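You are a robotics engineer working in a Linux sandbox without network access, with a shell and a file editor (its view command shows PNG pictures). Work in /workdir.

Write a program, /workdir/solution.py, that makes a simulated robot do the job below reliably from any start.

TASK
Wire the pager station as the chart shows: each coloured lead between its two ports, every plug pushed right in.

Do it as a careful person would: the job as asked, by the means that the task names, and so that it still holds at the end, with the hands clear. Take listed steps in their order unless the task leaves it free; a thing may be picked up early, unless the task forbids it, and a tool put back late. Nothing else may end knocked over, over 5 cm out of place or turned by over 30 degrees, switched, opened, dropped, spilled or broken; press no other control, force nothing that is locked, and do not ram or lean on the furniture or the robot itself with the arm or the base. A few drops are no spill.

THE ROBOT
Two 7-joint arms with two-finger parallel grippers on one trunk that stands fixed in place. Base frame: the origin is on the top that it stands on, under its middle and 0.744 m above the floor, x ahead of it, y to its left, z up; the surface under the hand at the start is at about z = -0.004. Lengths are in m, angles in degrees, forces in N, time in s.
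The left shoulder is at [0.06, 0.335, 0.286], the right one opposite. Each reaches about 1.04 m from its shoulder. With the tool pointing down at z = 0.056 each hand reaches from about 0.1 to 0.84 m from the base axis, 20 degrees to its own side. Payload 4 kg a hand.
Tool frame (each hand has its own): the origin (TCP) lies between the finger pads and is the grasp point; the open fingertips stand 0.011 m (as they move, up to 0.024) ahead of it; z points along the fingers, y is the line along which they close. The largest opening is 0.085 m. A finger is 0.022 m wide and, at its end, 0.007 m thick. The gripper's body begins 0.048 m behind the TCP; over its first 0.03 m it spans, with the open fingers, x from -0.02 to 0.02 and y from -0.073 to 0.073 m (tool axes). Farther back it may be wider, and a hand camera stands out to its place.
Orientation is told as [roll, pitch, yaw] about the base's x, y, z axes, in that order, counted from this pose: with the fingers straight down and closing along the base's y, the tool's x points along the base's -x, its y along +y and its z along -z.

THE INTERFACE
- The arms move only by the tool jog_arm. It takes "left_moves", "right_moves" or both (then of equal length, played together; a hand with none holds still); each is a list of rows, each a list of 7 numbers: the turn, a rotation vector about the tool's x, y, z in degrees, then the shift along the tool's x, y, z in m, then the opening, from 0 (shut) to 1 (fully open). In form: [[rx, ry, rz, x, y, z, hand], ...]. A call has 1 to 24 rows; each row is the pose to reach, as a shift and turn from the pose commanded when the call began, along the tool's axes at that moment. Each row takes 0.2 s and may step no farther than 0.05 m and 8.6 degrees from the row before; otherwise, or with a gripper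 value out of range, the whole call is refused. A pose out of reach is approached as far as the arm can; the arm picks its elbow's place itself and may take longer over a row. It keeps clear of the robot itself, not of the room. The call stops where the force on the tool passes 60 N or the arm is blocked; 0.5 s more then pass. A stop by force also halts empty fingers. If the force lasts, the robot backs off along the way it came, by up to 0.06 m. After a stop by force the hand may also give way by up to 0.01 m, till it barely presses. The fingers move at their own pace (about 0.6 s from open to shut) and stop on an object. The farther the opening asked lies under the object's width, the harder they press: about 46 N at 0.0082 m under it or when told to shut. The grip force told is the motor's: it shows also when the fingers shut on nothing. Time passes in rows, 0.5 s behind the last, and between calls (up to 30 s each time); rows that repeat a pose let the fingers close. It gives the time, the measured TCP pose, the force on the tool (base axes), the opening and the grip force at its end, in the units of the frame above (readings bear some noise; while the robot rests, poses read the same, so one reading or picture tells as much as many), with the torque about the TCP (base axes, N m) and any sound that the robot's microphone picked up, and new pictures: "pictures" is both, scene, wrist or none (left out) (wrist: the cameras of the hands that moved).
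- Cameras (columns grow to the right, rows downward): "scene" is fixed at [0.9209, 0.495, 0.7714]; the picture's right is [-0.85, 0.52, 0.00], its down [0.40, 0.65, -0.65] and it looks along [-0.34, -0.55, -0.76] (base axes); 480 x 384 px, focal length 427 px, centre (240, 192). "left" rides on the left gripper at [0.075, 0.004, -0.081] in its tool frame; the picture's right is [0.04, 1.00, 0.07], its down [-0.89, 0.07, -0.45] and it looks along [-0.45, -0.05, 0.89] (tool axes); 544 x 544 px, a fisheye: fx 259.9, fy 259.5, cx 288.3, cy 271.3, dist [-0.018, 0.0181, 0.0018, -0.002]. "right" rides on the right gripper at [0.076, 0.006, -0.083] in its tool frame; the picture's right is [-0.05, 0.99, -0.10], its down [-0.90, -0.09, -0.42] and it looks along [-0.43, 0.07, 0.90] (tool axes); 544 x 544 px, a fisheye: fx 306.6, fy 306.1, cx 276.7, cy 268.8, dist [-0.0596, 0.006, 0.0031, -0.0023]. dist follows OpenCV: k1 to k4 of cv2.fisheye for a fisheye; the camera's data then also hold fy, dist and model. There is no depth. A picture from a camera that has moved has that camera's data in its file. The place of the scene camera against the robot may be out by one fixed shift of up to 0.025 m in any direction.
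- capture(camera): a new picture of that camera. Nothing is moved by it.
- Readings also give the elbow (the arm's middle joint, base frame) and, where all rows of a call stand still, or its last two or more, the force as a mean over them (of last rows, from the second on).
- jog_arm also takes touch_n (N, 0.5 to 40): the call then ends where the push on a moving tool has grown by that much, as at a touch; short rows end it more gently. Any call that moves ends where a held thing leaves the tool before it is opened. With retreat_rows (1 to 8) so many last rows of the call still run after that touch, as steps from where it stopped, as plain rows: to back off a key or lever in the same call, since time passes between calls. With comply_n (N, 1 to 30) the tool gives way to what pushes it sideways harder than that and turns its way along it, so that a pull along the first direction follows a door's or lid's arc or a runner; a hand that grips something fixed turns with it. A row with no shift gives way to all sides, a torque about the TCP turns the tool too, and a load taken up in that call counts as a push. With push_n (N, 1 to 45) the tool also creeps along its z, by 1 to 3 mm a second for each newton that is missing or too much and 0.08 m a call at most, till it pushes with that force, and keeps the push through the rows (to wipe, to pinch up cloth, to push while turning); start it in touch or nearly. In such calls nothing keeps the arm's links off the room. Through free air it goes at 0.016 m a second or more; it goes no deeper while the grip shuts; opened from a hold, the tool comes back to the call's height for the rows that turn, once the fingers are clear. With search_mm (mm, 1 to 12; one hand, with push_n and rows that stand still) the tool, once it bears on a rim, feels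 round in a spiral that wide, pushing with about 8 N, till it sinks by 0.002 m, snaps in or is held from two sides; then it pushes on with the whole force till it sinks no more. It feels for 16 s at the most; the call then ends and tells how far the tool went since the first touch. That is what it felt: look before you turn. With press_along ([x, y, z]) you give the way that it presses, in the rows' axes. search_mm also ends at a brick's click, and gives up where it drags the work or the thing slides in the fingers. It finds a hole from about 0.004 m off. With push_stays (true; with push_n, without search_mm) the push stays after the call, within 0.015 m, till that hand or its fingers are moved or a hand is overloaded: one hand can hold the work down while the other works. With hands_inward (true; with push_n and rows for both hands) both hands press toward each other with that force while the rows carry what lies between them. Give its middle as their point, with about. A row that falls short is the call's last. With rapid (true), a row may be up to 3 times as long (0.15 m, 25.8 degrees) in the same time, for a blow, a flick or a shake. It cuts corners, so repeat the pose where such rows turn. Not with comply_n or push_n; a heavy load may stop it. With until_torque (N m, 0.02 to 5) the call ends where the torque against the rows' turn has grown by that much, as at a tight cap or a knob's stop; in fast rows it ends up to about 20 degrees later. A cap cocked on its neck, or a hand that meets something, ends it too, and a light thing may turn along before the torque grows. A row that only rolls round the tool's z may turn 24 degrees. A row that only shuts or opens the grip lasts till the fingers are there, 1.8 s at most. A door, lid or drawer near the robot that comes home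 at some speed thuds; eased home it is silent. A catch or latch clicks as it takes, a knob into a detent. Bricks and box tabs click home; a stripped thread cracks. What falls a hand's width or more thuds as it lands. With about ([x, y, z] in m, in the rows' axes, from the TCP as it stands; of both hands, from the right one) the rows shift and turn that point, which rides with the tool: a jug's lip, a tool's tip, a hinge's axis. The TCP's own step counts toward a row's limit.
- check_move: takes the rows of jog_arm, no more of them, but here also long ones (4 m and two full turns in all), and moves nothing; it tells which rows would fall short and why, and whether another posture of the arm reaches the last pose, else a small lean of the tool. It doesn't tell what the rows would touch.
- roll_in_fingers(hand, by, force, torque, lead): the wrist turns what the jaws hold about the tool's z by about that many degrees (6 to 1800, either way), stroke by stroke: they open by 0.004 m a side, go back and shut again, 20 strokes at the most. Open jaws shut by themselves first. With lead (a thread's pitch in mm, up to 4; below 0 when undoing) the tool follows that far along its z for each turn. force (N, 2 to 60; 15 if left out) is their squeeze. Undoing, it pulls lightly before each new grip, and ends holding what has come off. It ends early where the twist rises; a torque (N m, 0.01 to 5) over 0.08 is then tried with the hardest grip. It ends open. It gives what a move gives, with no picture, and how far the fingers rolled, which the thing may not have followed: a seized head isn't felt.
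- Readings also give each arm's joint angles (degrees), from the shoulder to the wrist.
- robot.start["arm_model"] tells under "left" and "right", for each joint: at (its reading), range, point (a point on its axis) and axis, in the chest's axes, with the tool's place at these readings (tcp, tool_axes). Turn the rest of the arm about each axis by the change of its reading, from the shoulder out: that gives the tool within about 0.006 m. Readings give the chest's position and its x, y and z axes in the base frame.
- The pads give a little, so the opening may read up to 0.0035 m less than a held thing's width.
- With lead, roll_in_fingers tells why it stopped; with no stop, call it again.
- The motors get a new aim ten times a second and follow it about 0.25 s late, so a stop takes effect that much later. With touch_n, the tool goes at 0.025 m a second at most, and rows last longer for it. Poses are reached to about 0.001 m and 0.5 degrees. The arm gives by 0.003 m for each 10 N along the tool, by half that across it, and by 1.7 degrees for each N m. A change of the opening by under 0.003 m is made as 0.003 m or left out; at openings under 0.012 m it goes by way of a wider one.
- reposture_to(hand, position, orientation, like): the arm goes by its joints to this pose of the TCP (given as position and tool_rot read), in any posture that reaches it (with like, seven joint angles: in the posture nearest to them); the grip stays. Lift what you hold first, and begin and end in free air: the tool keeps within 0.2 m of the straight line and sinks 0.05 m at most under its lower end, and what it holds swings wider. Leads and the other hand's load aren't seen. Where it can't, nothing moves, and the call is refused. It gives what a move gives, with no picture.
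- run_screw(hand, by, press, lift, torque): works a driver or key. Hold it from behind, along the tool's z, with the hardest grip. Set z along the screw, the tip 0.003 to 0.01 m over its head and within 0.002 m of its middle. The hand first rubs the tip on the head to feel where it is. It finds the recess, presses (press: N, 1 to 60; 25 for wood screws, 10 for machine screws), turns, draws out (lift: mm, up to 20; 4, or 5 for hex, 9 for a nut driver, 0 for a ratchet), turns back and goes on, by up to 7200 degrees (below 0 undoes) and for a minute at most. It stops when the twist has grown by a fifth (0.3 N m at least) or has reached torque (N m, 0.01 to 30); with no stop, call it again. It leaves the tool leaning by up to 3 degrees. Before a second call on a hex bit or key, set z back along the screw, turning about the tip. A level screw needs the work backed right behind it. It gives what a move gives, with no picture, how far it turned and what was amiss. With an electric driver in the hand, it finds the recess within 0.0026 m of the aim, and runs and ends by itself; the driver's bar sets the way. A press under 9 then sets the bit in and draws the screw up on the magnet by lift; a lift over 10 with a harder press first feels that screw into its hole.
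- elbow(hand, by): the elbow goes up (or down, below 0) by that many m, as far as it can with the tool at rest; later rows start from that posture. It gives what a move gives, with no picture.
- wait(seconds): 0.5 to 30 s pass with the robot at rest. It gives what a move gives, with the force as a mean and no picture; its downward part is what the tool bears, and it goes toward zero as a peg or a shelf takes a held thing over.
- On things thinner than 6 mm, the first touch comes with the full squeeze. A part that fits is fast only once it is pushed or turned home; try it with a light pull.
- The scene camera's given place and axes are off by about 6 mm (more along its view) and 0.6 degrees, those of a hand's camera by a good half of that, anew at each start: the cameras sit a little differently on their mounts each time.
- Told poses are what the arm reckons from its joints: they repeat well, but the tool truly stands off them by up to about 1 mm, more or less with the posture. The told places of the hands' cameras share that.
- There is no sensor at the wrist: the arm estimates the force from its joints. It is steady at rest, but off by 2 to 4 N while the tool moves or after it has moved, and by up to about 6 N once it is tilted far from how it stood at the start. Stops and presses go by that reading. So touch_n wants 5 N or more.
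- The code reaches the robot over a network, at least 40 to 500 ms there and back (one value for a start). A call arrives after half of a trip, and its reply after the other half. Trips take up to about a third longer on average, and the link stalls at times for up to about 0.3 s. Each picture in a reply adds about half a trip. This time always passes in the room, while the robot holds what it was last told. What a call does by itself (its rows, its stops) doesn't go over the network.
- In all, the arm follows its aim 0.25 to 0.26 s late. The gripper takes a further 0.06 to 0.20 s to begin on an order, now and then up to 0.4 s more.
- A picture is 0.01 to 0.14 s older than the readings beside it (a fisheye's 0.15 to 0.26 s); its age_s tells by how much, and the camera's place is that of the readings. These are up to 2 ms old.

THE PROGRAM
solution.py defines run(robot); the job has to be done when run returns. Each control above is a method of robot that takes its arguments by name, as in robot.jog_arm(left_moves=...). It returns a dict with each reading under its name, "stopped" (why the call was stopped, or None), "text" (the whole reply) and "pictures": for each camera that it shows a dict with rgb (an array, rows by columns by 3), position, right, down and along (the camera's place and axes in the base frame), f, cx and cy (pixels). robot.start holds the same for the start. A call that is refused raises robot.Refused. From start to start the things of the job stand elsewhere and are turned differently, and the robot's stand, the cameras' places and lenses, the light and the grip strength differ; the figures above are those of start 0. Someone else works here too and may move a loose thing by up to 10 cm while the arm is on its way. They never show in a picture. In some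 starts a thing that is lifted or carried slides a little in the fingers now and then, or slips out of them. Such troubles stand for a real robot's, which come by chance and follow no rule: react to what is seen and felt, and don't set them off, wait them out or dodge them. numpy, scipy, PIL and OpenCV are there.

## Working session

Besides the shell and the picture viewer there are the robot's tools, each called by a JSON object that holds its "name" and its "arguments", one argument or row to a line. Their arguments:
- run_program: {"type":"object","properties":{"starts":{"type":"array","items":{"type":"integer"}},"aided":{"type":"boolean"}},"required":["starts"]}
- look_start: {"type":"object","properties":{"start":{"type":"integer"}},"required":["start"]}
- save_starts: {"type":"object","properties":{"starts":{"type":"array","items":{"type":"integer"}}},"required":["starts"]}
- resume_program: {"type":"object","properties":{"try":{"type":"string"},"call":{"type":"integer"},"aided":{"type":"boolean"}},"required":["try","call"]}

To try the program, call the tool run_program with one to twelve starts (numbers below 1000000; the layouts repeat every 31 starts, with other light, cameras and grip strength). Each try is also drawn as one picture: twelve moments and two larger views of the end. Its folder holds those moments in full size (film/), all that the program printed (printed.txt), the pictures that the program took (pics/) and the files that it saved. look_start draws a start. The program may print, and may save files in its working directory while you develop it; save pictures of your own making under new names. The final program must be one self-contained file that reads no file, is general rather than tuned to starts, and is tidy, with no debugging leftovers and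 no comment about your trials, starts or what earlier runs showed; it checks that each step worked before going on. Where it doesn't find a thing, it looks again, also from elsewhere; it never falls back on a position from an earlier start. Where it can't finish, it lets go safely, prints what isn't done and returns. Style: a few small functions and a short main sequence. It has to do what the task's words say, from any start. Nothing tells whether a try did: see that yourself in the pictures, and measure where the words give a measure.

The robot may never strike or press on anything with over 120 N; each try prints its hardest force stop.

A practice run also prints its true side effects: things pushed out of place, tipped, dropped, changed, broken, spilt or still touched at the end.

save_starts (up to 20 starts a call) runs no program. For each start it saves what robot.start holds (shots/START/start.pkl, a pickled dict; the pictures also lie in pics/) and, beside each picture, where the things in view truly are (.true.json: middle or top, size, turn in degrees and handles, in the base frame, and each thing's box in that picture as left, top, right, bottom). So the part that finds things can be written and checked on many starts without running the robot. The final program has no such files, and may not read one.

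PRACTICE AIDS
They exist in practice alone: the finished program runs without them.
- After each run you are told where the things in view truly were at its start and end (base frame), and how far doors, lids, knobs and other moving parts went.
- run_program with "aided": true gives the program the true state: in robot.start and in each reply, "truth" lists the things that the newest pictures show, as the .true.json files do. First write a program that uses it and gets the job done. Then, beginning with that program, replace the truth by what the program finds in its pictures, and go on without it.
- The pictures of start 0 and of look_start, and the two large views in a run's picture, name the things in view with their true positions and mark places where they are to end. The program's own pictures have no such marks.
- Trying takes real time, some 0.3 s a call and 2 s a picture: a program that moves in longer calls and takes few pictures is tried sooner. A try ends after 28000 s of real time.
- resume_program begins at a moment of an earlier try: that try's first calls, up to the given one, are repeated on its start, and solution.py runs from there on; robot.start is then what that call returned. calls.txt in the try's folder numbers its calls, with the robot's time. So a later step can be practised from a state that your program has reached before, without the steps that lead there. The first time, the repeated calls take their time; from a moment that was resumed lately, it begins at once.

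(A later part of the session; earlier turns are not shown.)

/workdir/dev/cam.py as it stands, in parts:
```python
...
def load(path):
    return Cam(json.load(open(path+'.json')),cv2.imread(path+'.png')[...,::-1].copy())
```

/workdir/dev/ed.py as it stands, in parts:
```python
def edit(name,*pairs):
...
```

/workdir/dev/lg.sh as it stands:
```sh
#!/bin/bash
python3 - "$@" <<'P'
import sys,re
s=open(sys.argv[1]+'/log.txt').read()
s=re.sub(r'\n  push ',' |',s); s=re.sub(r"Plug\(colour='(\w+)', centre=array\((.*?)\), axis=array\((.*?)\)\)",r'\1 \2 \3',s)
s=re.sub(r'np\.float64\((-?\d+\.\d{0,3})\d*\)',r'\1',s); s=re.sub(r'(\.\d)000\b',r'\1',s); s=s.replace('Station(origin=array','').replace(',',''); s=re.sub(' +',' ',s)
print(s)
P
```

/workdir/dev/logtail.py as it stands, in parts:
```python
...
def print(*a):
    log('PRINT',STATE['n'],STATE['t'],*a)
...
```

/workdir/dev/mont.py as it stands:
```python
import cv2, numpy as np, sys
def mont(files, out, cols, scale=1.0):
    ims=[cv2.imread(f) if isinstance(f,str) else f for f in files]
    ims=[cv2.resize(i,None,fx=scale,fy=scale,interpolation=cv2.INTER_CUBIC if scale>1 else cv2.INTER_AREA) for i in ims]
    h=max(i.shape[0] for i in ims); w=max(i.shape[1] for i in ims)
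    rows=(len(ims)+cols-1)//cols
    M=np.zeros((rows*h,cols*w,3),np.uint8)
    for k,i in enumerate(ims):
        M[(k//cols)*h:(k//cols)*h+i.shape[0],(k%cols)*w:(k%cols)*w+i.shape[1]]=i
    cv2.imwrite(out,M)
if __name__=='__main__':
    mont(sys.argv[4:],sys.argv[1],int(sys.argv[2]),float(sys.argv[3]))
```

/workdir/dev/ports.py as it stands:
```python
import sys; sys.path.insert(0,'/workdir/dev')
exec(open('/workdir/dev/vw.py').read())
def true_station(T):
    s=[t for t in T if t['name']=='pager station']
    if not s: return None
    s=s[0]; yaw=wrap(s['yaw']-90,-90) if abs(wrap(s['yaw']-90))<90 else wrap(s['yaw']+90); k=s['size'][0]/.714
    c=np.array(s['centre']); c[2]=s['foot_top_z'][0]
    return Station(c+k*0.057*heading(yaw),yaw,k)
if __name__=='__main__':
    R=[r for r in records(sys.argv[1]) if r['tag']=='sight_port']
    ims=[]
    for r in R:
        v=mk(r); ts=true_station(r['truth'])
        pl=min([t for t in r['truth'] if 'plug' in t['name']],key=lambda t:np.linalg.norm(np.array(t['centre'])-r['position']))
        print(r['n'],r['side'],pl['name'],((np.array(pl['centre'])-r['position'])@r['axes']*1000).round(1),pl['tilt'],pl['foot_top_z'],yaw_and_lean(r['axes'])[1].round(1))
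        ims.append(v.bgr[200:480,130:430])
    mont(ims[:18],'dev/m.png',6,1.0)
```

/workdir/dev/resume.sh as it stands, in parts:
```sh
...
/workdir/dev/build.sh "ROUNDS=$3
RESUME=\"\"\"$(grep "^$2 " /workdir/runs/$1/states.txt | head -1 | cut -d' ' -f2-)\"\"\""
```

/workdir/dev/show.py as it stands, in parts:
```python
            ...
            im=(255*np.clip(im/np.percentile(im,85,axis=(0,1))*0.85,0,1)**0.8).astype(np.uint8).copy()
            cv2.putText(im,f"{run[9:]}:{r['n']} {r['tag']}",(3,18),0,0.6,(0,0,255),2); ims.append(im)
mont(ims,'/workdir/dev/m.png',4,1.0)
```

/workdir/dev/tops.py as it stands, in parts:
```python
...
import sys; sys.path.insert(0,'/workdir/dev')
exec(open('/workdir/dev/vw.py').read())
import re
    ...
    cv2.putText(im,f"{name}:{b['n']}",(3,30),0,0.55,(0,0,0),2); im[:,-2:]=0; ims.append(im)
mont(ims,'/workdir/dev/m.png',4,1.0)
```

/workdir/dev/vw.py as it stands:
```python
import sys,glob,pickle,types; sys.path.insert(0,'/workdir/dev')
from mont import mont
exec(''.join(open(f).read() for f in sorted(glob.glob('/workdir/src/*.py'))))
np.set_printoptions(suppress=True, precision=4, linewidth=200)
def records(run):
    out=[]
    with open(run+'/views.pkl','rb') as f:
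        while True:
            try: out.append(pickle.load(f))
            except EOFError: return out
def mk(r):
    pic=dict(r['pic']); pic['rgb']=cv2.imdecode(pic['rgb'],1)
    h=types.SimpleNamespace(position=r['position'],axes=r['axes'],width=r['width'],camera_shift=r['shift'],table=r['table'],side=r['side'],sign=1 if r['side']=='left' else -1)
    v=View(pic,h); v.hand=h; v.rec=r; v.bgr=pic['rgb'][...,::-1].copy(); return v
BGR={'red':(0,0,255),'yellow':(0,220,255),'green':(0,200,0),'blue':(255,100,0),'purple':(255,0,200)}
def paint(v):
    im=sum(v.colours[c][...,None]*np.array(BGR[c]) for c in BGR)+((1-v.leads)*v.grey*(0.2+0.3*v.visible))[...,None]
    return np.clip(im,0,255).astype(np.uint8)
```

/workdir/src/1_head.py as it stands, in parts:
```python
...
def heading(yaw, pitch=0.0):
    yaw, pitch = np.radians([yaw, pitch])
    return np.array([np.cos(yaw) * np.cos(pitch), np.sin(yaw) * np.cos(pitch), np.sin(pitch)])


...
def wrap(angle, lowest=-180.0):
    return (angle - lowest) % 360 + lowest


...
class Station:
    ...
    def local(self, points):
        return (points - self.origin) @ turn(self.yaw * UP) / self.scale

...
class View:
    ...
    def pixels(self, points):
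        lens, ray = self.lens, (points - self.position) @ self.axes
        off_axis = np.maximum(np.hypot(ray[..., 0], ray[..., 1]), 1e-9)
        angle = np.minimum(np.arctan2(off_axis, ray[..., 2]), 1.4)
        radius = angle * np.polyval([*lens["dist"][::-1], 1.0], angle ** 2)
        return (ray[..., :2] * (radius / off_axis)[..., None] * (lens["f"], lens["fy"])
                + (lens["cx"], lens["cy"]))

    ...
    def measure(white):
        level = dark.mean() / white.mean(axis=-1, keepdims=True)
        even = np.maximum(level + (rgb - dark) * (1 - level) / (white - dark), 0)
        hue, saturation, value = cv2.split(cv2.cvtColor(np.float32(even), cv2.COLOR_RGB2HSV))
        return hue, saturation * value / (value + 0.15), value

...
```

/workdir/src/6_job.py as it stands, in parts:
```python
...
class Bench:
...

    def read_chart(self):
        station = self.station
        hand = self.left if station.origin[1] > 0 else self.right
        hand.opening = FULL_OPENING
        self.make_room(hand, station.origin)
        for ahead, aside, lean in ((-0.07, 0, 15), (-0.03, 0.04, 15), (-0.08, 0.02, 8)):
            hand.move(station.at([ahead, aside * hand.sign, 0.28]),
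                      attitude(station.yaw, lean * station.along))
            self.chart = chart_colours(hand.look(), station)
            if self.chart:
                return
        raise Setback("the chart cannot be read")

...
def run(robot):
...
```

{"name": "run_program", "arguments": {
  "starts": [57,43,48,53,56,61,51,36],
  "aided": true
}}

```text
start 57: the program ran to its end; ended at 1032 s after 389 calls; force stops 0; side effects: none; picture: runs/017_start57/film.png
truly, at the start (base frame, m): blue station lead middle [0.454, -0.278, -0.002]; blue station plug middle [0.569, -0.282, 0.001], turned -112.0 degrees; blue station plug middle [0.563, -0.321, 0.001], turned -100.0 degrees; green station lead middle [0.568, -0.239, 0.0]; green station plug middle [0.674, -0.287, 0.001], turned 53.0 degrees; green station plug middle [0.649, -0.321, 0.001], turned 51.0 degrees; red station lead middle [0.56, -0.373, -0.001]; red station plug middle [0.675, -0.367, 0.001], turned 80.0 degrees; red station plug middle [0.668, -0.407, 0.001], turned 80.0 degrees; yellow station lead middle [0.63, 0.029, -0.001]; yellow station plug middle [0.735, 0.073, 0.001], turned -75.0 degrees; yellow station plug middle [0.745, 0.035, 0.001], turned -75.0 degrees; purple station lead middle [0.66, 0.211, -0.001]; purple station plug middle [0.774, 0.224, 0.001], turned 84.0 degrees; purple station plug middle [0.77, 0.184, 0.001], turned 84.0 degrees; pager station middle [0.433, -0.053, 0.055], turned 83.0 degrees
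truly, at the end (base frame, m): blue station lead middle [0.584, -0.265, 0.014]; blue station plug middle [0.472, -0.347, 0.029], turned 83.0 degrees; blue station plug middle [0.49, -0.191, 0.029], turned 84.0 degrees; green station lead middle [0.531, -0.148, 0.017]; green station plug middle [0.495, -0.141, 0.029], turned 83.0 degrees; green station plug middle [0.482, -0.26, 0.029], turned -97.0 degrees; red station lead middle [0.614, -0.074, 0.009]; red station plug middle [0.503, -0.091, 0.029], turned -97.0 degrees; red station plug middle [0.51, -0.025, 0.028], turned -98.0 degrees; yellow station lead middle [0.62, 0.026, 0.027]; yellow station plug middle [0.516, 0.027, 0.029], turned -95.0 degrees; yellow station plug middle [0.524, 0.092, 0.029], turned -97.0 degrees; purple station lead middle [0.608, 0.132, 0.016]; purple station plug middle [0.539, 0.225, 0.029], turned -97.0 degrees; purple station plug middle [0.53, 0.143, 0.029], turned -96.0 degrees; pager station middle [0.438, -0.054, 0.055], turned 84.0 degrees
t 1031.6 calls 389 | 389 1031.6000 All leads are plugged in.

start 43: the program ran to its end; ended at 1689 s after 924 calls; force stops 0; side effects: none; picture: runs/017_start43/film.png
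truly, at the start (base frame, m): blue station lead middle [0.526, -0.104, 0.001]; blue station plug middle [0.638, -0.07, 0.004], turned 97.0 degrees; blue station plug middle [0.642, -0.11, 0.004], turned 96.0 degrees; green station lead middle [0.603, -0.111, 0.002]; green station plug middle [0.705, -0.058, 0.003], turned -67.0 degrees; green station plug middle [0.721, -0.095, 0.003], turned -66.0 degrees; red station lead middle [0.685, -0.342, 0.001]; red station plug middle [0.751, -0.247, 0.004], turned 132.0 degrees; red station plug middle [0.779, -0.277, 0.004], turned 132.0 degrees; yellow station lead middle [0.516, 0.167, 0.001]; yellow station plug middle [0.623, 0.209, 0.004], turned -77.0 degrees; yellow station plug middle [0.632, 0.171, 0.004], turned -76.0 degrees; purple station lead middle [0.508, 0.352, 0.001]; purple station plug middle [0.612, 0.396, 0.004], turned -78.0 degrees; purple station plug middle [0.62, 0.357, 0.004], turned -87.0 degrees; pager station middle [0.433, 0.006, 0.059], turned 93.0 degrees
truly, at the end (base frame, m): blue station lead middle [0.568, -0.067, 0.007]; blue station plug middle [0.651, -0.017, 0.007], turned -126.0 degrees; blue station plug middle [0.531, -0.145, 0.006], turned 50.0 degrees; green station lead middle [0.641, -0.141, 0.019]; green station plug middle [0.574, -0.068, 0.004], turned 87.0 degrees; green station plug middle [0.53, -0.186, 0.032], turned 96.0 degrees; red station lead middle [0.62, 0.016, 0.013]; red station plug middle [0.515, -0.015, 0.032], turned -84.0 degrees; red station plug middle [0.508, 0.051, 0.032], turned -88.0 degrees; yellow station lead middle [0.6, 0.12, 0.012]; yellow station plug middle [0.497, 0.169, 0.032], turned -85.0 degrees; yellow station plug middle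 [0.503, 0.104, 0.031], turned 100.0 degrees; purple station lead middle [0.593, 0.283, 0.013]; purple station plug middle [0.492, 0.221, 0.032], turned 95.0 degrees; purple station plug middle [0.483, 0.303, 0.033], turned 91.0 degrees; pager station middle [0.443, 0.008, 0.058], turned 96.0 degrees
t 1688.4 calls 924 | 239 596.1000 the right hand did not get to its place. | 259 644.4000 the right hand did not get to its place. | 280 709.4000 the right hand did not get to its place. | 363 916.0000 the right hand did not get to its place. | 424 1002.3000 the green plug was loose in port 4. | 786 1499.8000 the left hand did not get to its place. | 924 1688.4000 Not done: no plug is seated in port 1, 3, 4

start 48: the program ran to its end; ended at 915 s after 371 calls; force stops 0; side effects: none; picture: runs/017_start48/film.png
truly, at the start (base frame, m): blue station lead middle [0.643, -0.234, 0.0]; blue station plug middle [0.756, -0.197, 0.0], turned 95.0 degrees; blue station plug middle [0.76, -0.236, 0.0], turned 95.0 degrees; green station lead middle [0.526, -0.107, -0.002]; green station plug middle [0.641, -0.133, 0.0], turned 68.0 degrees; green station plug middle [0.626, -0.17, 0.0], turned 68.0 degrees; red station lead middle [0.586, -0.296, -0.002]; red station plug middle [0.702, -0.29, 0.0], turned 81.0 degrees; red station plug middle [0.696, -0.33, 0.0], turned 81.0 degrees; yellow station lead middle [0.524, 0.18, -0.003]; yellow station plug middle [0.639, 0.195, 0.0], turned -92.0 degrees; yellow station plug middle [0.637, 0.157, 0.0], turned -92.0 degrees; purple station lead middle [0.624, 0.281, -0.003]; purple station plug middle [0.738, 0.26, 0.0], turned -108.0 degrees; purple station plug middle [0.725, 0.222, 0.0],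 turned -110.0 degrees; wiring chart middle [0.22, 0.027, 0.127], turned 103.0 degrees
truly, at the end (base frame, m): blue station lead middle [0.583, -0.273, 0.014]; blue station plug middle [0.517, -0.17, 0.03], turned -85.0 degrees; blue station plug middle [0.531, -0.338, 0.03], turned 94.0 degrees; green station lead middle [0.629, -0.177, 0.014]; green station plug middle [0.523, -0.244, 0.03], turned -86.0 degrees; green station plug middle [0.513, -0.116, 0.03], turned -85.0 degrees; red station lead middle [0.603, 0.005, 0.01]; red station plug middle [0.505, 0.009, 0.03], turned -89.0 degrees; red station plug middle [0.51, -0.061, 0.03], turned -85.0 degrees; yellow station lead middle [0.602, 0.125, 0.016]; yellow station plug middle [0.5, 0.065, 0.03], turned 94.0 degrees; yellow station plug middle [0.494, 0.135, 0.03], turned 95.0 degrees; purple station lead middle [0.564, 0.273, 0.009]; purple station plug middle [0.482, 0.277, 0.03], turned -86.0 degrees; purple station plug middle [0.49, 0.19, 0.03], turned 96.0 degrees; pager station middle [0.435, -0.036, 0.058], turned 95.0 degrees
t 914.5 calls 371 | 371 914.5000 All leads are plugged in.

start 53: the program ran to its end; ended at 1070 s after 386 calls; force stops 0; side effects: none; picture: runs/017_start53/film.png
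truly, at the start (base frame, m): blue station lead middle [0.472, -0.19, -0.005]; blue station plug middle [0.593, -0.189, -0.002], turned -114.0 degrees; blue station plug middle [0.582, -0.235, -0.002], turned 76.0 degrees; green station lead middle [0.553, -0.202, -0.004]; green station plug middle [0.654, -0.267, -0.003], turned -135.0 degrees; green station plug middle [0.626, -0.296, -0.003], turned -135.0 degrees; red station lead middle [0.535, -0.453, -0.004]; red station plug middle [0.633, -0.398, -0.002], turned 98.0 degrees; red station plug middle [0.638, -0.437, -0.002], turned -82.0 degrees; yellow station lead middle [0.66, 0.002, 0.002]; yellow station plug middle [0.728, 0.045, -0.002], turned 94.0 degrees; yellow station plug middle [0.73, 0.007, -0.002], turned -86.0 degrees; purple station lead middle [0.638, 0.181, 0.001]; purple station plug middle [0.735, 0.236, -0.002], turned -72.0 degrees; purple station plug middle [0.746, 0.2, -0.003], turned -76.0 degrees; pager station middle [0.439, -0.021, 0.056], turned 78.0 degrees
truly, at the end (base frame, m): blue station lead middle [0.55, -0.228, 0.017]; blue station plug middle [0.484, -0.174, 0.027], turned -100.0 degrees; blue station plug middle [0.451, -0.339, 0.028], turned 79.0 degrees; green station lead middle [0.576, -0.186, 0.007]; green station plug middle [0.495, -0.12, 0.027], turned 80.0 degrees; green station plug middle [0.47, -0.247, 0.027], turned 80.0 degrees; red station lead middle [0.612, -0.032, 0.006]; red station plug middle [0.508, -0.067, 0.028], turned -143.0 degrees; red station plug middle [0.521, 0.003, 0.027], turned 81.0 degrees; yellow station lead middle [0.602, 0.101, 0.019]; yellow station plug middle [0.532, 0.058, 0.027], turned 80.0 degrees; yellow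 station plug middle [0.546, 0.127, 0.028], turned 79.0 degrees; purple station lead middle [0.675, 0.211, 0.011]; purple station plug middle [0.574, 0.268, 0.028], turned -26.0 degrees; purple station plug middle [0.557, 0.182, 0.027], turned 80.0 degrees; pager station middle [0.441, -0.021, 0.056], turned 79.0 degrees
t 1070.1 calls 386 | 386 1070.1000 All leads are plugged in.

start 56: the program ran to its end; ended at 801 s after 327 calls; force stops 0; side effects: none; picture: runs/017_start56/film.png
truly, at the start (base frame, m): blue station lead middle [0.616, -0.209, -0.006]; blue station plug middle [0.728, -0.178, -0.003], turned 97.0 degrees; blue station plug middle [0.733, -0.218, -0.003], turned 96.0 degrees; green station lead middle [0.6, -0.007, -0.006]; green station plug middle [0.716, -0.02, -0.003], turned 73.0 degrees; green station plug middle [0.704, -0.059, -0.003], turned 73.0 degrees; red station lead middle [0.702, -0.267, -0.006]; red station plug middle [0.801, -0.206, -0.003], turned 109.0 degrees; red station plug middle [0.814, -0.245, -0.004], turned 109.0 degrees; yellow station lead middle [0.636, 0.211, 0.01]; yellow station plug middle [0.727, 0.214, -0.003], turned 67.0 degrees; yellow station plug middle [0.712, 0.178, -0.003], turned -112.0 degrees; purple station lead middle [0.553, 0.358, -0.005]; purple station plug middle [0.653, 0.417, -0.004], turned 107.0 degrees; purple station plug middle [0.665, 0.378, -0.003], turned 108.0 degrees; pager station middle [0.461, 0.067, 0.052], turned 100.0 degrees
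truly, at the end (base frame, m): blue station lead middle [0.616, -0.209, -0.006]; blue station plug middle [0.728, -0.178, -0.003], turned 97.0 degrees; blue station plug middle [0.733, -0.218, -0.003], turned 96.0 degrees; green station lead middle [0.6, -0.007, -0.006]; green station plug middle [0.716, -0.02, -0.003], turned 73.0 degrees; green station plug middle [0.704, -0.059, -0.003], turned 73.0 degrees; red station lead middle [0.702, -0.267, -0.006]; red station plug middle [0.801, -0.206, -0.003], turned 109.0 degrees; red station plug middle [0.814, -0.245, -0.004], turned 109.0 degrees; yellow station lead middle [0.569, 0.116, 0.023]; yellow station plug middle [0.49, 0.016, 0.063], turned 147.0 degrees; yellow station plug middle [0.589, 0.231, -0.002], turned -8.0 degrees; purple station lead middle [0.553, 0.358, -0.005]; purple station plug middle [0.653, 0.417, -0.004], turned 107.0 degrees; purple station plug middle [0.665, 0.378, -0.003], turned 108.0 degrees; pager station middle [0.461, 0.067, 0.052], turned 100.0 degrees
solution.py:211: RuntimeWarning: divide by zero encountered in divide
  even = np.maximum(level + (rgb - dark) * (1 - level) / (white - dark), 0)
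t 801.1 calls 327 | 32 77.4000 the red plug is not where it was. | 42 98.9000 the red plug is not where it was. | 70 193.6000 port 8 is not where it was. | 85 224.5000 the blue plug is not where it was. | 128 346.7000 port 8 is not where it was. | 143 376.5000 the blue plug is not where it was. | 153 395.1000 the red plug is not where it was. | 180 470.8000 port 8 is not where it was. | 195 497.6000 the blue plug is not where it was. | 205 519.9000 the yellow plug is not where it was. | 215 546.5000 the yellow plug is not where it was. | 225 569.6000 the blue plug is not where it was. | 235 591.2000 the yellow plug is not where it was. | 266 665.0000 the blue plug is not where it was. | 276 686.4000 the yellow

start 61: the program ran to its end; ended at 829 s after 374 calls; force stops 0; side effects: none; picture: runs/017_start61/film.png
truly, at the start (base frame, m): blue station lead middle [0.694, -0.196, 0.006]; blue station plug middle [0.786, -0.15, -0.004], turned 102.0 degrees; blue station plug middle [0.794, -0.188, -0.005], turned -75.0 degrees; green station lead middle [0.652, 0.017, -0.001]; green station plug middle [0.765, 0.014, -0.004], turned 72.0 degrees; green station plug middle [0.754, -0.023, -0.005], turned -107.0 degrees; red station lead middle [0.678, -0.24, 0.002]; red station plug middle [0.78, -0.226, -0.004], turned -138.0 degrees; red station plug middle [0.776, -0.267, -0.004], turned 84.0 degrees; yellow station lead middle [0.528, 0.294, -0.006]; yellow station plug middle [0.645, 0.291, -0.005], turned 72.0 degrees; yellow station plug middle [0.632, 0.25, -0.004], turned 72.0 degrees; purple station lead middle [0.479, 0.366, -0.007]; purple station plug middle [0.591, 0.39, -0.005], turned -87.0 degrees; purple station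 plug middle [0.593, 0.35, -0.005], turned -87.0 degrees; pager station middle [0.436, -0.021, 0.05], turned 103.0 degrees
truly, at the end (base frame, m): blue station lead middle [0.608, -0.257, 0.003]; blue station plug middle [0.565, -0.29, 0.024], turned 103.0 degrees; blue station plug middle [0.618, -0.307, -0.001], turned 86.0 degrees; green station lead middle [0.627, -0.109, 0.011]; green station plug middle [0.547, -0.203, 0.024], turned 104.0 degrees; green station plug middle [0.52, -0.085, 0.024], turned 103.0 degrees; red station lead middle [0.619, -0.329, 0.001]; red station plug middle [0.696, -0.276, -0.004], turned -112.0 degrees; red station plug middle [0.725, -0.312, -0.004], turned -69.0 degrees; yellow station lead middle [0.553, 0.065, 0.015]; yellow station plug middle [0.47, 0.146, 0.023], turned -81.0 degrees; yellow station plug middle [0.484, 0.082, 0.024], turned 102.0 degrees; purple station lead middle [0.479, 0.366, -0.007]; purple station plug middle [0.591, 0.39, -0.005], turned -87.0 degrees; purple station plug middle [0.593, 0.35, -0.005], turned -87.0 degrees; pager station middle [0.436, -0.02, 0.05], turned 103.0 degrees
t 829.2 calls 374 | 62 166.4000 the yellow plug is not where it was. | 232 558.3000 the yellow plug is not where it was. | 241 576.0000 the yellow plug is not where it was. | 250 594.5000 the yellow plug is not where it was. | 259 611.1000 the yellow plug is not where it was. | 268 624.9000 the yellow plug is not where it was. | 277 639.1000 the yellow plug is not where it was. | 286 653.6000 the yellow plug is not where it was. | 295 668.2000 the yellow plug is not where it was. | 346 768.5000 the blue plug is not where it was. | 355 788.9000 the yellow plug is not where it was. | 364 807.0000 the yellow plug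 is not where it was. | 373 827.2000 the yellow plug is not where it was. | 374 829.2000 Not done: no p

start 51: the program ran to its end; ended at 1020 s after 417 calls; force stops 0; side effects: none; picture: runs/017_start51/film.png
truly, at the start (base frame, m): blue station lead middle [0.543, -0.266, -0.001]; blue station plug middle [0.661, -0.269, 0.001], turned 75.0 degrees; blue station plug middle [0.651, -0.308, 0.001], turned 76.0 degrees; green station lead middle [0.607, -0.103, 0.016]; green station plug middle [0.706, -0.08, 0.001], turned 90.0 degrees; green station plug middle [0.706, -0.12, 0.001], turned -89.0 degrees; red station lead middle [0.522, -0.344, -0.001]; red station plug middle [0.638, -0.341, 0.001], turned 78.0 degrees; red station plug middle [0.63, -0.381, 0.001], turned 79.0 degrees; yellow station lead middle [0.648, 0.168, -0.001]; yellow station plug middle [0.76, 0.14, 0.001], turned 63.0 degrees; yellow station plug middle [0.741, 0.103, 0.001], turned 63.0 degrees; purple station lead middle [0.658, 0.258, 0.0]; purple station plug middle [0.769, 0.288, 0.001], turned 93.0 degrees; purple station plug middle [0.771, 0.247, 0.001], turned 93.0 degrees; pager station middle [0.446, 0.074, 0.057], turned 73.0 degrees
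truly, at the end (base frame, m): blue station lead middle [0.483, -0.157, 0.021]; blue station plug middle [0.473, -0.074, 0.03], turned 73.0 degrees; blue station plug middle [0.426, -0.227, 0.03], turned -107.0 degrees; green station lead middle [0.572, -0.116, 0.021]; green station plug middle [0.488, -0.025, 0.03], turned -107.0 degrees; green station plug middle [0.452, -0.142, 0.029], turned 74.0 degrees; red station lead middle [0.616, 0.018, 0.009]; red station plug middle [0.505, 0.024, 0.03], turned -108.0 degrees; red station plug middle [0.524, 0.089, 0.029], turned -108.0 degrees; yellow station lead middle [0.613, 0.193, 0.026]; yellow station plug middle [0.559, 0.203, 0.03], turned 73.0 degrees; yellow station plug middle [0.539, 0.139, 0.029], turned 74.0 degrees; purple station lead middle [0.629, 0.226, 0.007]; purple station plug middle [0.598, 0.334, 0.03], turned -109.0 degrees; purple station plug middle [0.574, 0.255, 0.03], turned -105.0 degrees; pager station middle [0.446, 0.073, 0.057], turned 73.0 degrees
t 1020.2 calls 417 | 27 58.3000 the chart cannot be read. | 54 115.3000 the chart cannot be read. | 417 1020.2000 All leads are plugged in.

start 36: the program ran to its end; ended at 1075 s after 479 calls; force stops 0; side effects: none; picture: runs/017_start36/film.png
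truly, at the start (base frame, m): blue station lead middle [0.592, -0.21, 0.002]; blue station plug middle [0.705, -0.171, 0.005], turned 97.0 degrees; blue station plug middle [0.71, -0.211, 0.005], turned 98.0 degrees; green station lead middle [0.562, -0.054, 0.005]; green station plug middle [0.674, -0.032, 0.005], turned 86.0 degrees; green station plug middle [0.671, -0.07, 0.005], turned -94.0 degrees; red station lead middle [0.578, -0.245, 0.006]; red station plug middle [0.694, -0.254, 0.005], turned -102.0 degrees; red station plug middle [0.685, -0.293, 0.005], turned -102.0 degrees; yellow station lead middle [0.513, 0.183, 0.003]; yellow station plug middle [0.603, 0.256, 0.005], turned 117.0 degrees; yellow station plug middle [0.621, 0.22, 0.005], turned 117.0 degrees; purple station lead middle [0.531, 0.403, 0.002]; purple station plug middle [0.644, 0.38, 0.005], turned 68.0 degrees; purple station plug middle [0.629, 0.342, 0.005], turned 68.0 degrees; pager station middle [0.387, 0.032, 0.062], turned 95.0 degrees
truly, at the end (base frame, m): blue station lead middle [0.533, -0.173, 0.022]; blue station plug middle [0.469, -0.1, 0.035], turned 95.0 degrees; blue station plug middle [0.484, -0.266, 0.035], turned -85.0 degrees; green station lead middle [0.579, -0.092, 0.016]; green station plug middle [0.464, -0.047, 0.035], turned -86.0 degrees; green station plug middle [0.475, -0.173, 0.034], turned 96.0 degrees; red station lead middle [0.531, 0.104, 0.031]; red station plug middle [0.462, 0.007, 0.034], turned -77.0 degrees; red station plug middle [0.456, 0.077, 0.034], turned 94.0 degrees; yellow station lead middle [0.55, 0.168, 0.015]; yellow station plug middle [0.445, 0.201, 0.034], turned -86.0 degrees; yellow station plug middle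 [0.451, 0.132, 0.034], turned -86.0 degrees; purple station lead middle [0.537, 0.335, 0.017]; purple station plug middle [0.44, 0.256, 0.034], turned 94.0 degrees; purple station plug middle [0.433, 0.343, 0.034], turned -86.0 degrees; pager station middle [0.387, 0.032, 0.062], turned 95.0 degrees
t 1075.1 calls 479 | 319 797.4000 the blue plug is not where it was. | 331 821.1000 the right hand did not get to its place. | 479 1075.1000 All leads are plugged in.
```

```bash
cd /workdir && cat > dev/raw.py <<'P'
"""raw.py run:n ... : picture and colour masks"""
import sys; sys.path.insert(0,'/workdir/dev')
exec(open('/workdir/dev/vw.py').read())
A=[];B=[]
for spec in sys.argv[1:]:
    run,*ns=spec.split(':')
    for r in records('/workdir/runs/'+run):
        if str(r['n']) in ns:
            v=mk(r); im=v.bgr.copy(); cv2.putText(im,f"{run[9:]}:{r['n']} {r['tag']}",(3,24),0,0.9,(0,0,255),2); A.append(im); B.append(paint(v))
mont(A+B,'/workdir/dev/m.png',len(A),0.72)
P
for s in 56 61; do echo "## $s"; dev/lg.sh runs/017_start$s | grep -v "^filled" | cut -c1-130 | head -24; done; python3 - <<'P'
import sys; sys.path.insert(0,'/workdir/dev')
exec(open('/workdir/dev/vw.py').read())
for s in (56,61,51): print(s,[(r['n'],r['tag'][:3],r['side'][0]) for r in records(f'runs/017_start{s}')][:18])
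P
```

```text
## 56
survey n 6 t 15.3 ([0.5173 0.0751 0. ]) yaw=10.126 scale=0.954) []
calib left [ 0.7764 -4.0214 1.2657] -0.0088
calib right [-0.5908 1.5923 -1.1389] -0.0087
survey n 27 t 68.0 ([ 0.5141 0.0782 -0.0087]) yaw=10.186 scale=0.975) []
==== choose (red [0.5215 0.1177 0.0254] [-0.9842 -0.1769 -0. ] 5) cpu 0.0
fit red [0.5215 0.1177 0.0254] [-0.9842 -0.1769 -0. ] 0.0
PRINT 32 77.4 Looking again: the red plug is not where it was.
survey n 37 t 88.7 ([ 0.5134 0.0774 -0.0087]) yaw=10.189 scale=0.971) []
==== choose (red [0.5208 0.1167 0.0253] [-0.9842 -0.1769 -0. ] 5) cpu 0.0
fit red [0.5208 0.1167 0.0253] [-0.9842 -0.1769 -0. ] 0.0
PRINT 42 98.9 Looking again: the red plug is not where it was.
survey n 47 t 108.0 ([ 0.3105 -0.032 -0.0087]) yaw=-33.329 scale=1.012) []
==== choose (yellow [ 0.7122 0.1787 -0.003 ] [ 0.9397 -0.342 0. ] 7) cpu 3.7
fit yellow [ 0.7114 0.1765 -0.0021] [ 0.9282 -0.3695 -0.0438] 0.7474
clutter [0.0 0.0]
grasp -0.0030 yellow [-0.003 0. 0.0204] [-1. -0. -0.0017] 0.0111 [0.2 0.3 0.2]
spot [0.186 0.27 0. ]
slide 1.3318 0.6342
port 7 None
slide 1.7014 0.7811
port 7 None
slide 0.9174 0.6538
port 7 None
PRINT 70 193.6 Looking again: port 8 is not where it was.
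## 61
survey n 6 t 14.7 ([ 0.4948 -0.0066 0. ]) yaw=12.644 scale=0.951) []
calib left [-1.819 -3.1214 3.1148] -0.0099
calib right [-2.0933 2.6449 0.5861] -0.0103
survey n 27 t 63.9 ([ 0.4897 -0.0052 -0.0101]) yaw=12.917 scale=0.970) []
==== choose (yellow [ 0.6444 0.2927 -0.0046] [ 0.9397 -0.342 0. ] 7) cpu 2.9
fit yellow [ 0.6442 0.2906 -0.0054] [ 0.9527 -0.3035 -0.0173] 0.8373
clutter [0.0 0.0]
grasp -0.0030 yellow [-0.0034 -0. 0.0191] [-1. -0. 0.0035] 0.0103 [-0.4 0.5 -0.6]
spot [0.198 0.16 0. ]
slide 2.0566 0.6113
port 7 [ 0.8917 -1.7019 -0. ]
touch [ 1.6233 -0.3189 3.605 ] [ 0.3 -0.1 -0.1]
snap True 1 [ 1.5 1.3 -1.7]
survey n 58 t 156.2 ([ 0.4898 -0.0057 -0.0101]) yaw=12.808 scale=0.970) [7]
==== choose (yellow [ 0.7331 0.5604 -0.0046] [0.1736 0.9848 0. ] 6) cpu 0.6
fit yellow [ 0.7331 0.5604 -0.0046] [0.1736 0.9848 0. ] 0.0
PRINT 62 166.4 Looking again: the yellow plug is not where it was.
survey n 67 t 175.7 ([ 0.4893 -0.0061 -0.0101]) yaw=12.777 scale=0.969) [7]
==== choose (yellow [ 0.6469 0.1923 -0.0046] [0.866 0.5 0. ] 6) cpu 0.6
fit yellow [ 0.6482 0.1918 -0.0043] [0.8114 0.5844 0.0052] 0.8380
clutter [0.0 0.0]
grasp -0.0030 yellow [-0.0031 0. 0.0196] [-1. -0. -0.0052] 0.0108 [-0.2 0.1 -0.3]
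slide 1.4403 0.5611
port 6 [ 1.4542 -1.4424 0. ]
56 [(5, 'sur', 'l'), (6, 'sur', 'r'), (8, 'cal', 'l'), (14, 'cal', 'r'), (22, 'rea', 'l'), (26, 'sur', 'l'), (27, 'sur', 'r'), (30, 'exa', 'r'), (32, 'exa', 'r'), (36, 'sur', 'l'), (37, 'sur', 'r'), (40, 'exa', 'r'), (42, 'exa', 'r'), (46, 'sur', 'l'), (47, 'sur', 'r'), (51, 'exa', 'l'), (53, 'exa', 'l'), (66, 'sig', 'l')]
61 [(5, 'sur', 'l'), (6, 'sur', 'r'), (8, 'cal', 'l'), (14, 'cal', 'r'), (22, 'rea', 'r'), (26, 'sur', 'l'), (27, 'sur', 'r'), (29, 'exa', 'l'), (31, 'exa', 'l'), (43, 'sig', 'l'), (57, 'sur', 'l'), (58, 'sur', 'r'), (60, 'exa', 'l'), (62, 'exa', 'l'), (66, 'sur', 'l'), (67, 'sur', 'r'), (69, 'exa', 'l'), (71, 'exa', 'l')]
51 [(5, 'sur', 'l'), (6, 'sur', 'r'), (8, 'cal', 'l'), (14, 'cal', 'r'), (23, 'rea', 'l'), (25, 'rea', 'l'), (27, 'rea', 'l'), (31, 'sur', 'l'), (32, 'sur', 'r'), (34, 'cal', 'l'), (41, 'cal', 'r'), (50, 'rea', 'l'), (52, 'rea', 'l'), (54, 'rea', 'l'), (58, 'sur', 'l'), (59, 'sur', 'r'), (61, 'cal', 'l'), (68, 'cal', 'r')]
```

```bash
cd /workdir && python3 dev/raw.py 017_start56:27:46:47 017_start61:57 017_start51:23
```

```text
(no output)
```

View /workdir/dev/m.png

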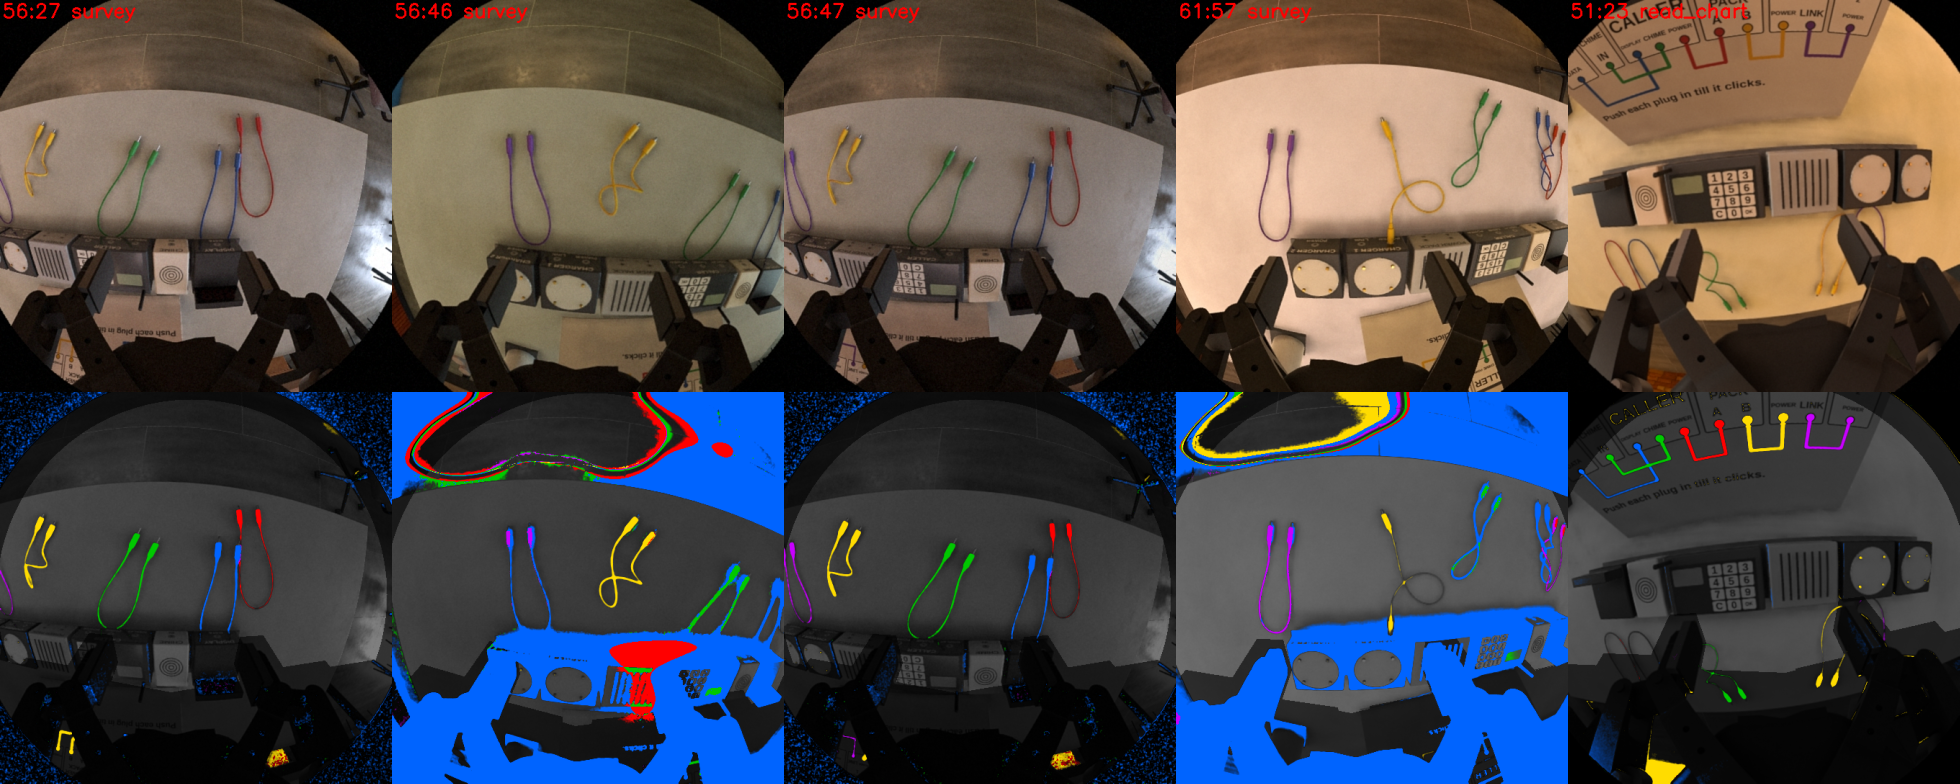

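```bash
cd /workdir && python3 - <<'P'
import sys; sys.path.insert(0,'dev'); from ed import edit
edit('1','''        self._hide_gripper(hand)
        self.colours = colour_masks(rgb, self.visible > 0)
''','''        self.visible = self._lens_circle()
        self._hide_gripper(hand)
        self.colours = colour_masks(rgb, self.visible > 0, self._lens_circle() > self.visible)
''',
('    def _hide_gripper','        pad, tip'),'''    def _lens_circle(self):
        middle = int(self.lens["cx"]), int(self.lens["cy"])
        rim = self.pixels(self.position + self.axes @ heading(0, 32))
        return cv2.circle(np.zeros_like(self.grey), middle, int(np.linalg.norm(rim - middle)), 1, -1)

    def _hide_gripper(self, hand):
''',
'def balanced(rgb, visible):','''def typical(pixels, low, high):
    """The mean colour of the pixels between two percentiles of brightness."""
    ranked = pixels[pixels.sum(axis=1).argsort()]
    return ranked[len(ranked) * low // 100:len(ranked) * high // 100].mean(axis=0)


def balanced(rgb, visible, gripper):''',
('    shown = rgb[visible]','    _, saturation, value = measure(white)'),'''    white, dark = typical(rgb[visible], 65, 85), typical(rgb[gripper], 10, 35)
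''',
'def colour_masks(rgb, visible):','def colour_masks(rgb, visible, gripper):',
'(0, 0), 0.6), visible)','(0, 0), 0.6), visible, gripper)',
'(1 - level) / (white - dark)','(1 - level) / np.maximum(white - dark, 1)')
P
cat > /tmp/a.py <<'P'
import sys,json; sys.path.insert(0,'/workdir/dev')
from ports import *
ims=[]
for run in sorted(glob.glob('runs/01[137]_*')):
    R=records(run)
    for r in [r for r in R if r['tag']=='read_chart'][:1]:
        v=mk(r); im=v.bgr[:400].copy(); cv2.putText(im,run[5:],(3,24),0,0.9,(0,0,255),2)
        if '017' in run: ims.append(im)
    s=''
    for r in R[:2]:
        v=mk(r); rgb=cv2.GaussianBlur(np.float32(v.lens['rgb']),(0,0),.6)
        s+=f" {np.median(rgb[-90:-20,180:-180],axis=(0,1)).round()} {typical(rgb[v._lens_circle()>v.visible],10,35).round()} tilt {np.degrees(np.arcsin(-(v.axes[:,2]@r['axes'])[0])):.0f} f {v.lens['f']:.0f} |"
    print(run[5:],s)
mont(ims,'dev/m.png',4,0.7)
C=[]
for s in range(31):
    T=sum([json.load(open(f))['things'] for f in glob.glob(f'shots/{s}/pics/*.true.json')],[]); st=true_station(T); c=[t for t in T if 'chart' in t['name']]
    if st and c: C.append([*st.local(np.array(c[0]['centre'])),wrap(c[0]['yaw']-90-st.yaw,-90)])
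print(np.percentile(C,[0,25,50,75,100],axis=0))
P
python3 /tmp/a.py
```

```text
011_start0  [19. 12.  6.] [20. 13.  7.] tilt 27 f 260 | [18. 12.  6.] [18. 12.  6.] tilt 25 f 307 |
011_start10  [33. 26. 18.] [24. 18. 12.] tilt 22 f 298 | [23. 14.  8.] [22. 14.  8.] tilt 27 f 262 |
011_start3  [17. 12.  5.] [17. 12.  6.] tilt 25 f 290 | [16. 12.  8.] [17. 12.  8.] tilt 25 f 261 |
011_start6  [29. 18. 12.] [28. 18. 12.] tilt 21 f 256 | [20. 14.  7.] [22. 16.  8.] tilt 30 f 277 |
013_start10  [33. 26. 17.] [24. 18. 11.] tilt 22 f 298 | [22. 14.  8.] [22. 14.  8.] tilt 27 f 262 |
013_start19  [18. 13.  7.] [18. 13.  7.] tilt 21 f 252 | [16. 11.  7.] [16. 11.  7.] tilt 23 f 257 |
013_start26  [22. 13.  8.] [22. 13.  9.] tilt 26 f 276 | [18. 13.  9.] [18. 13.  9.] tilt 25 f 286 |
013_start3  [17. 11.  5.] [17. 11.  5.] tilt 25 f 290 | [16. 11.  7.] [16. 12.  8.] tilt 25 f 261 |
017_start36  [20. 15. 10.] [20. 15. 11.] tilt 28 f 273 | [18. 12.  8.] [19. 13.  8.] tilt 26 f 256 |
017_start43  [18. 14.  9.] [18. 14.  9.] tilt 25 f 294 | [18. 12.  8.] [18. 12.  8.] tilt 27 f 291 |
017_start48  [20. 13.  8.] [20. 12.  7.] tilt 30 f 301 | [24. 15.  8.] [21. 12.  7.] tilt 21 f 271 |
017_start51  [18.  9.  5.] [19. 10.  5.] tilt 30 f 283 | [16.  9.  4.] [17.  9.  5.] tilt 24 f 256 |
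017_start53  [26. 16.  7.] [27. 17.  8.] tilt 28 f 281 | [25. 17. 10.] [26. 18. 10.] tilt 24 f 275 |
017_start56  [112.  92.  65.] [17. 12.  8.] tilt 23 f 282 | [19. 13.  9.] [17. 12.  8.] tilt 22 f 264 |
017_start57  [29. 18. 11.] [30. 19. 11.] tilt 30 f 270 | [29. 17.  9.] [28. 17.  9.] tilt 21 f 268 |
017_start61  [176. 137.  92.] [26. 18. 10.] tilt 22 f 276 | [23. 17. 10.] [24. 18. 11.] tilt 29 f 271 |Traceback (most recent call last):
  File "/tmp/a.py", line 19, in <module>
    print(np.percentile(C,[0,25,50,75,100],axis=0))
          ~~~~~~~~~~~~~^^^^^^^^^^^^^^^^^^^^^^^^^^^
    return _quantile_unchecked(
        a, q, axis, out, overwrite_input, method, keepdims, weights)
    return _ureduce(a,
                    func=_quantile_ureduce_func,
    ...<5 lines>...
                    overwrite_input=overwrite_input,
                    method=method)
    r = func(a, **kwargs)
    result = _quantile(arr,
                       quantiles=q,
    ...<2 lines>...
                       out=out,
                       weights=wgt)
    slices_having_nans = np.isnan(arr[-1, ...])
                                  ~~~^^^^^^^^^
IndexError: index -1 is out of bounds for axis 0 with size 0
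```

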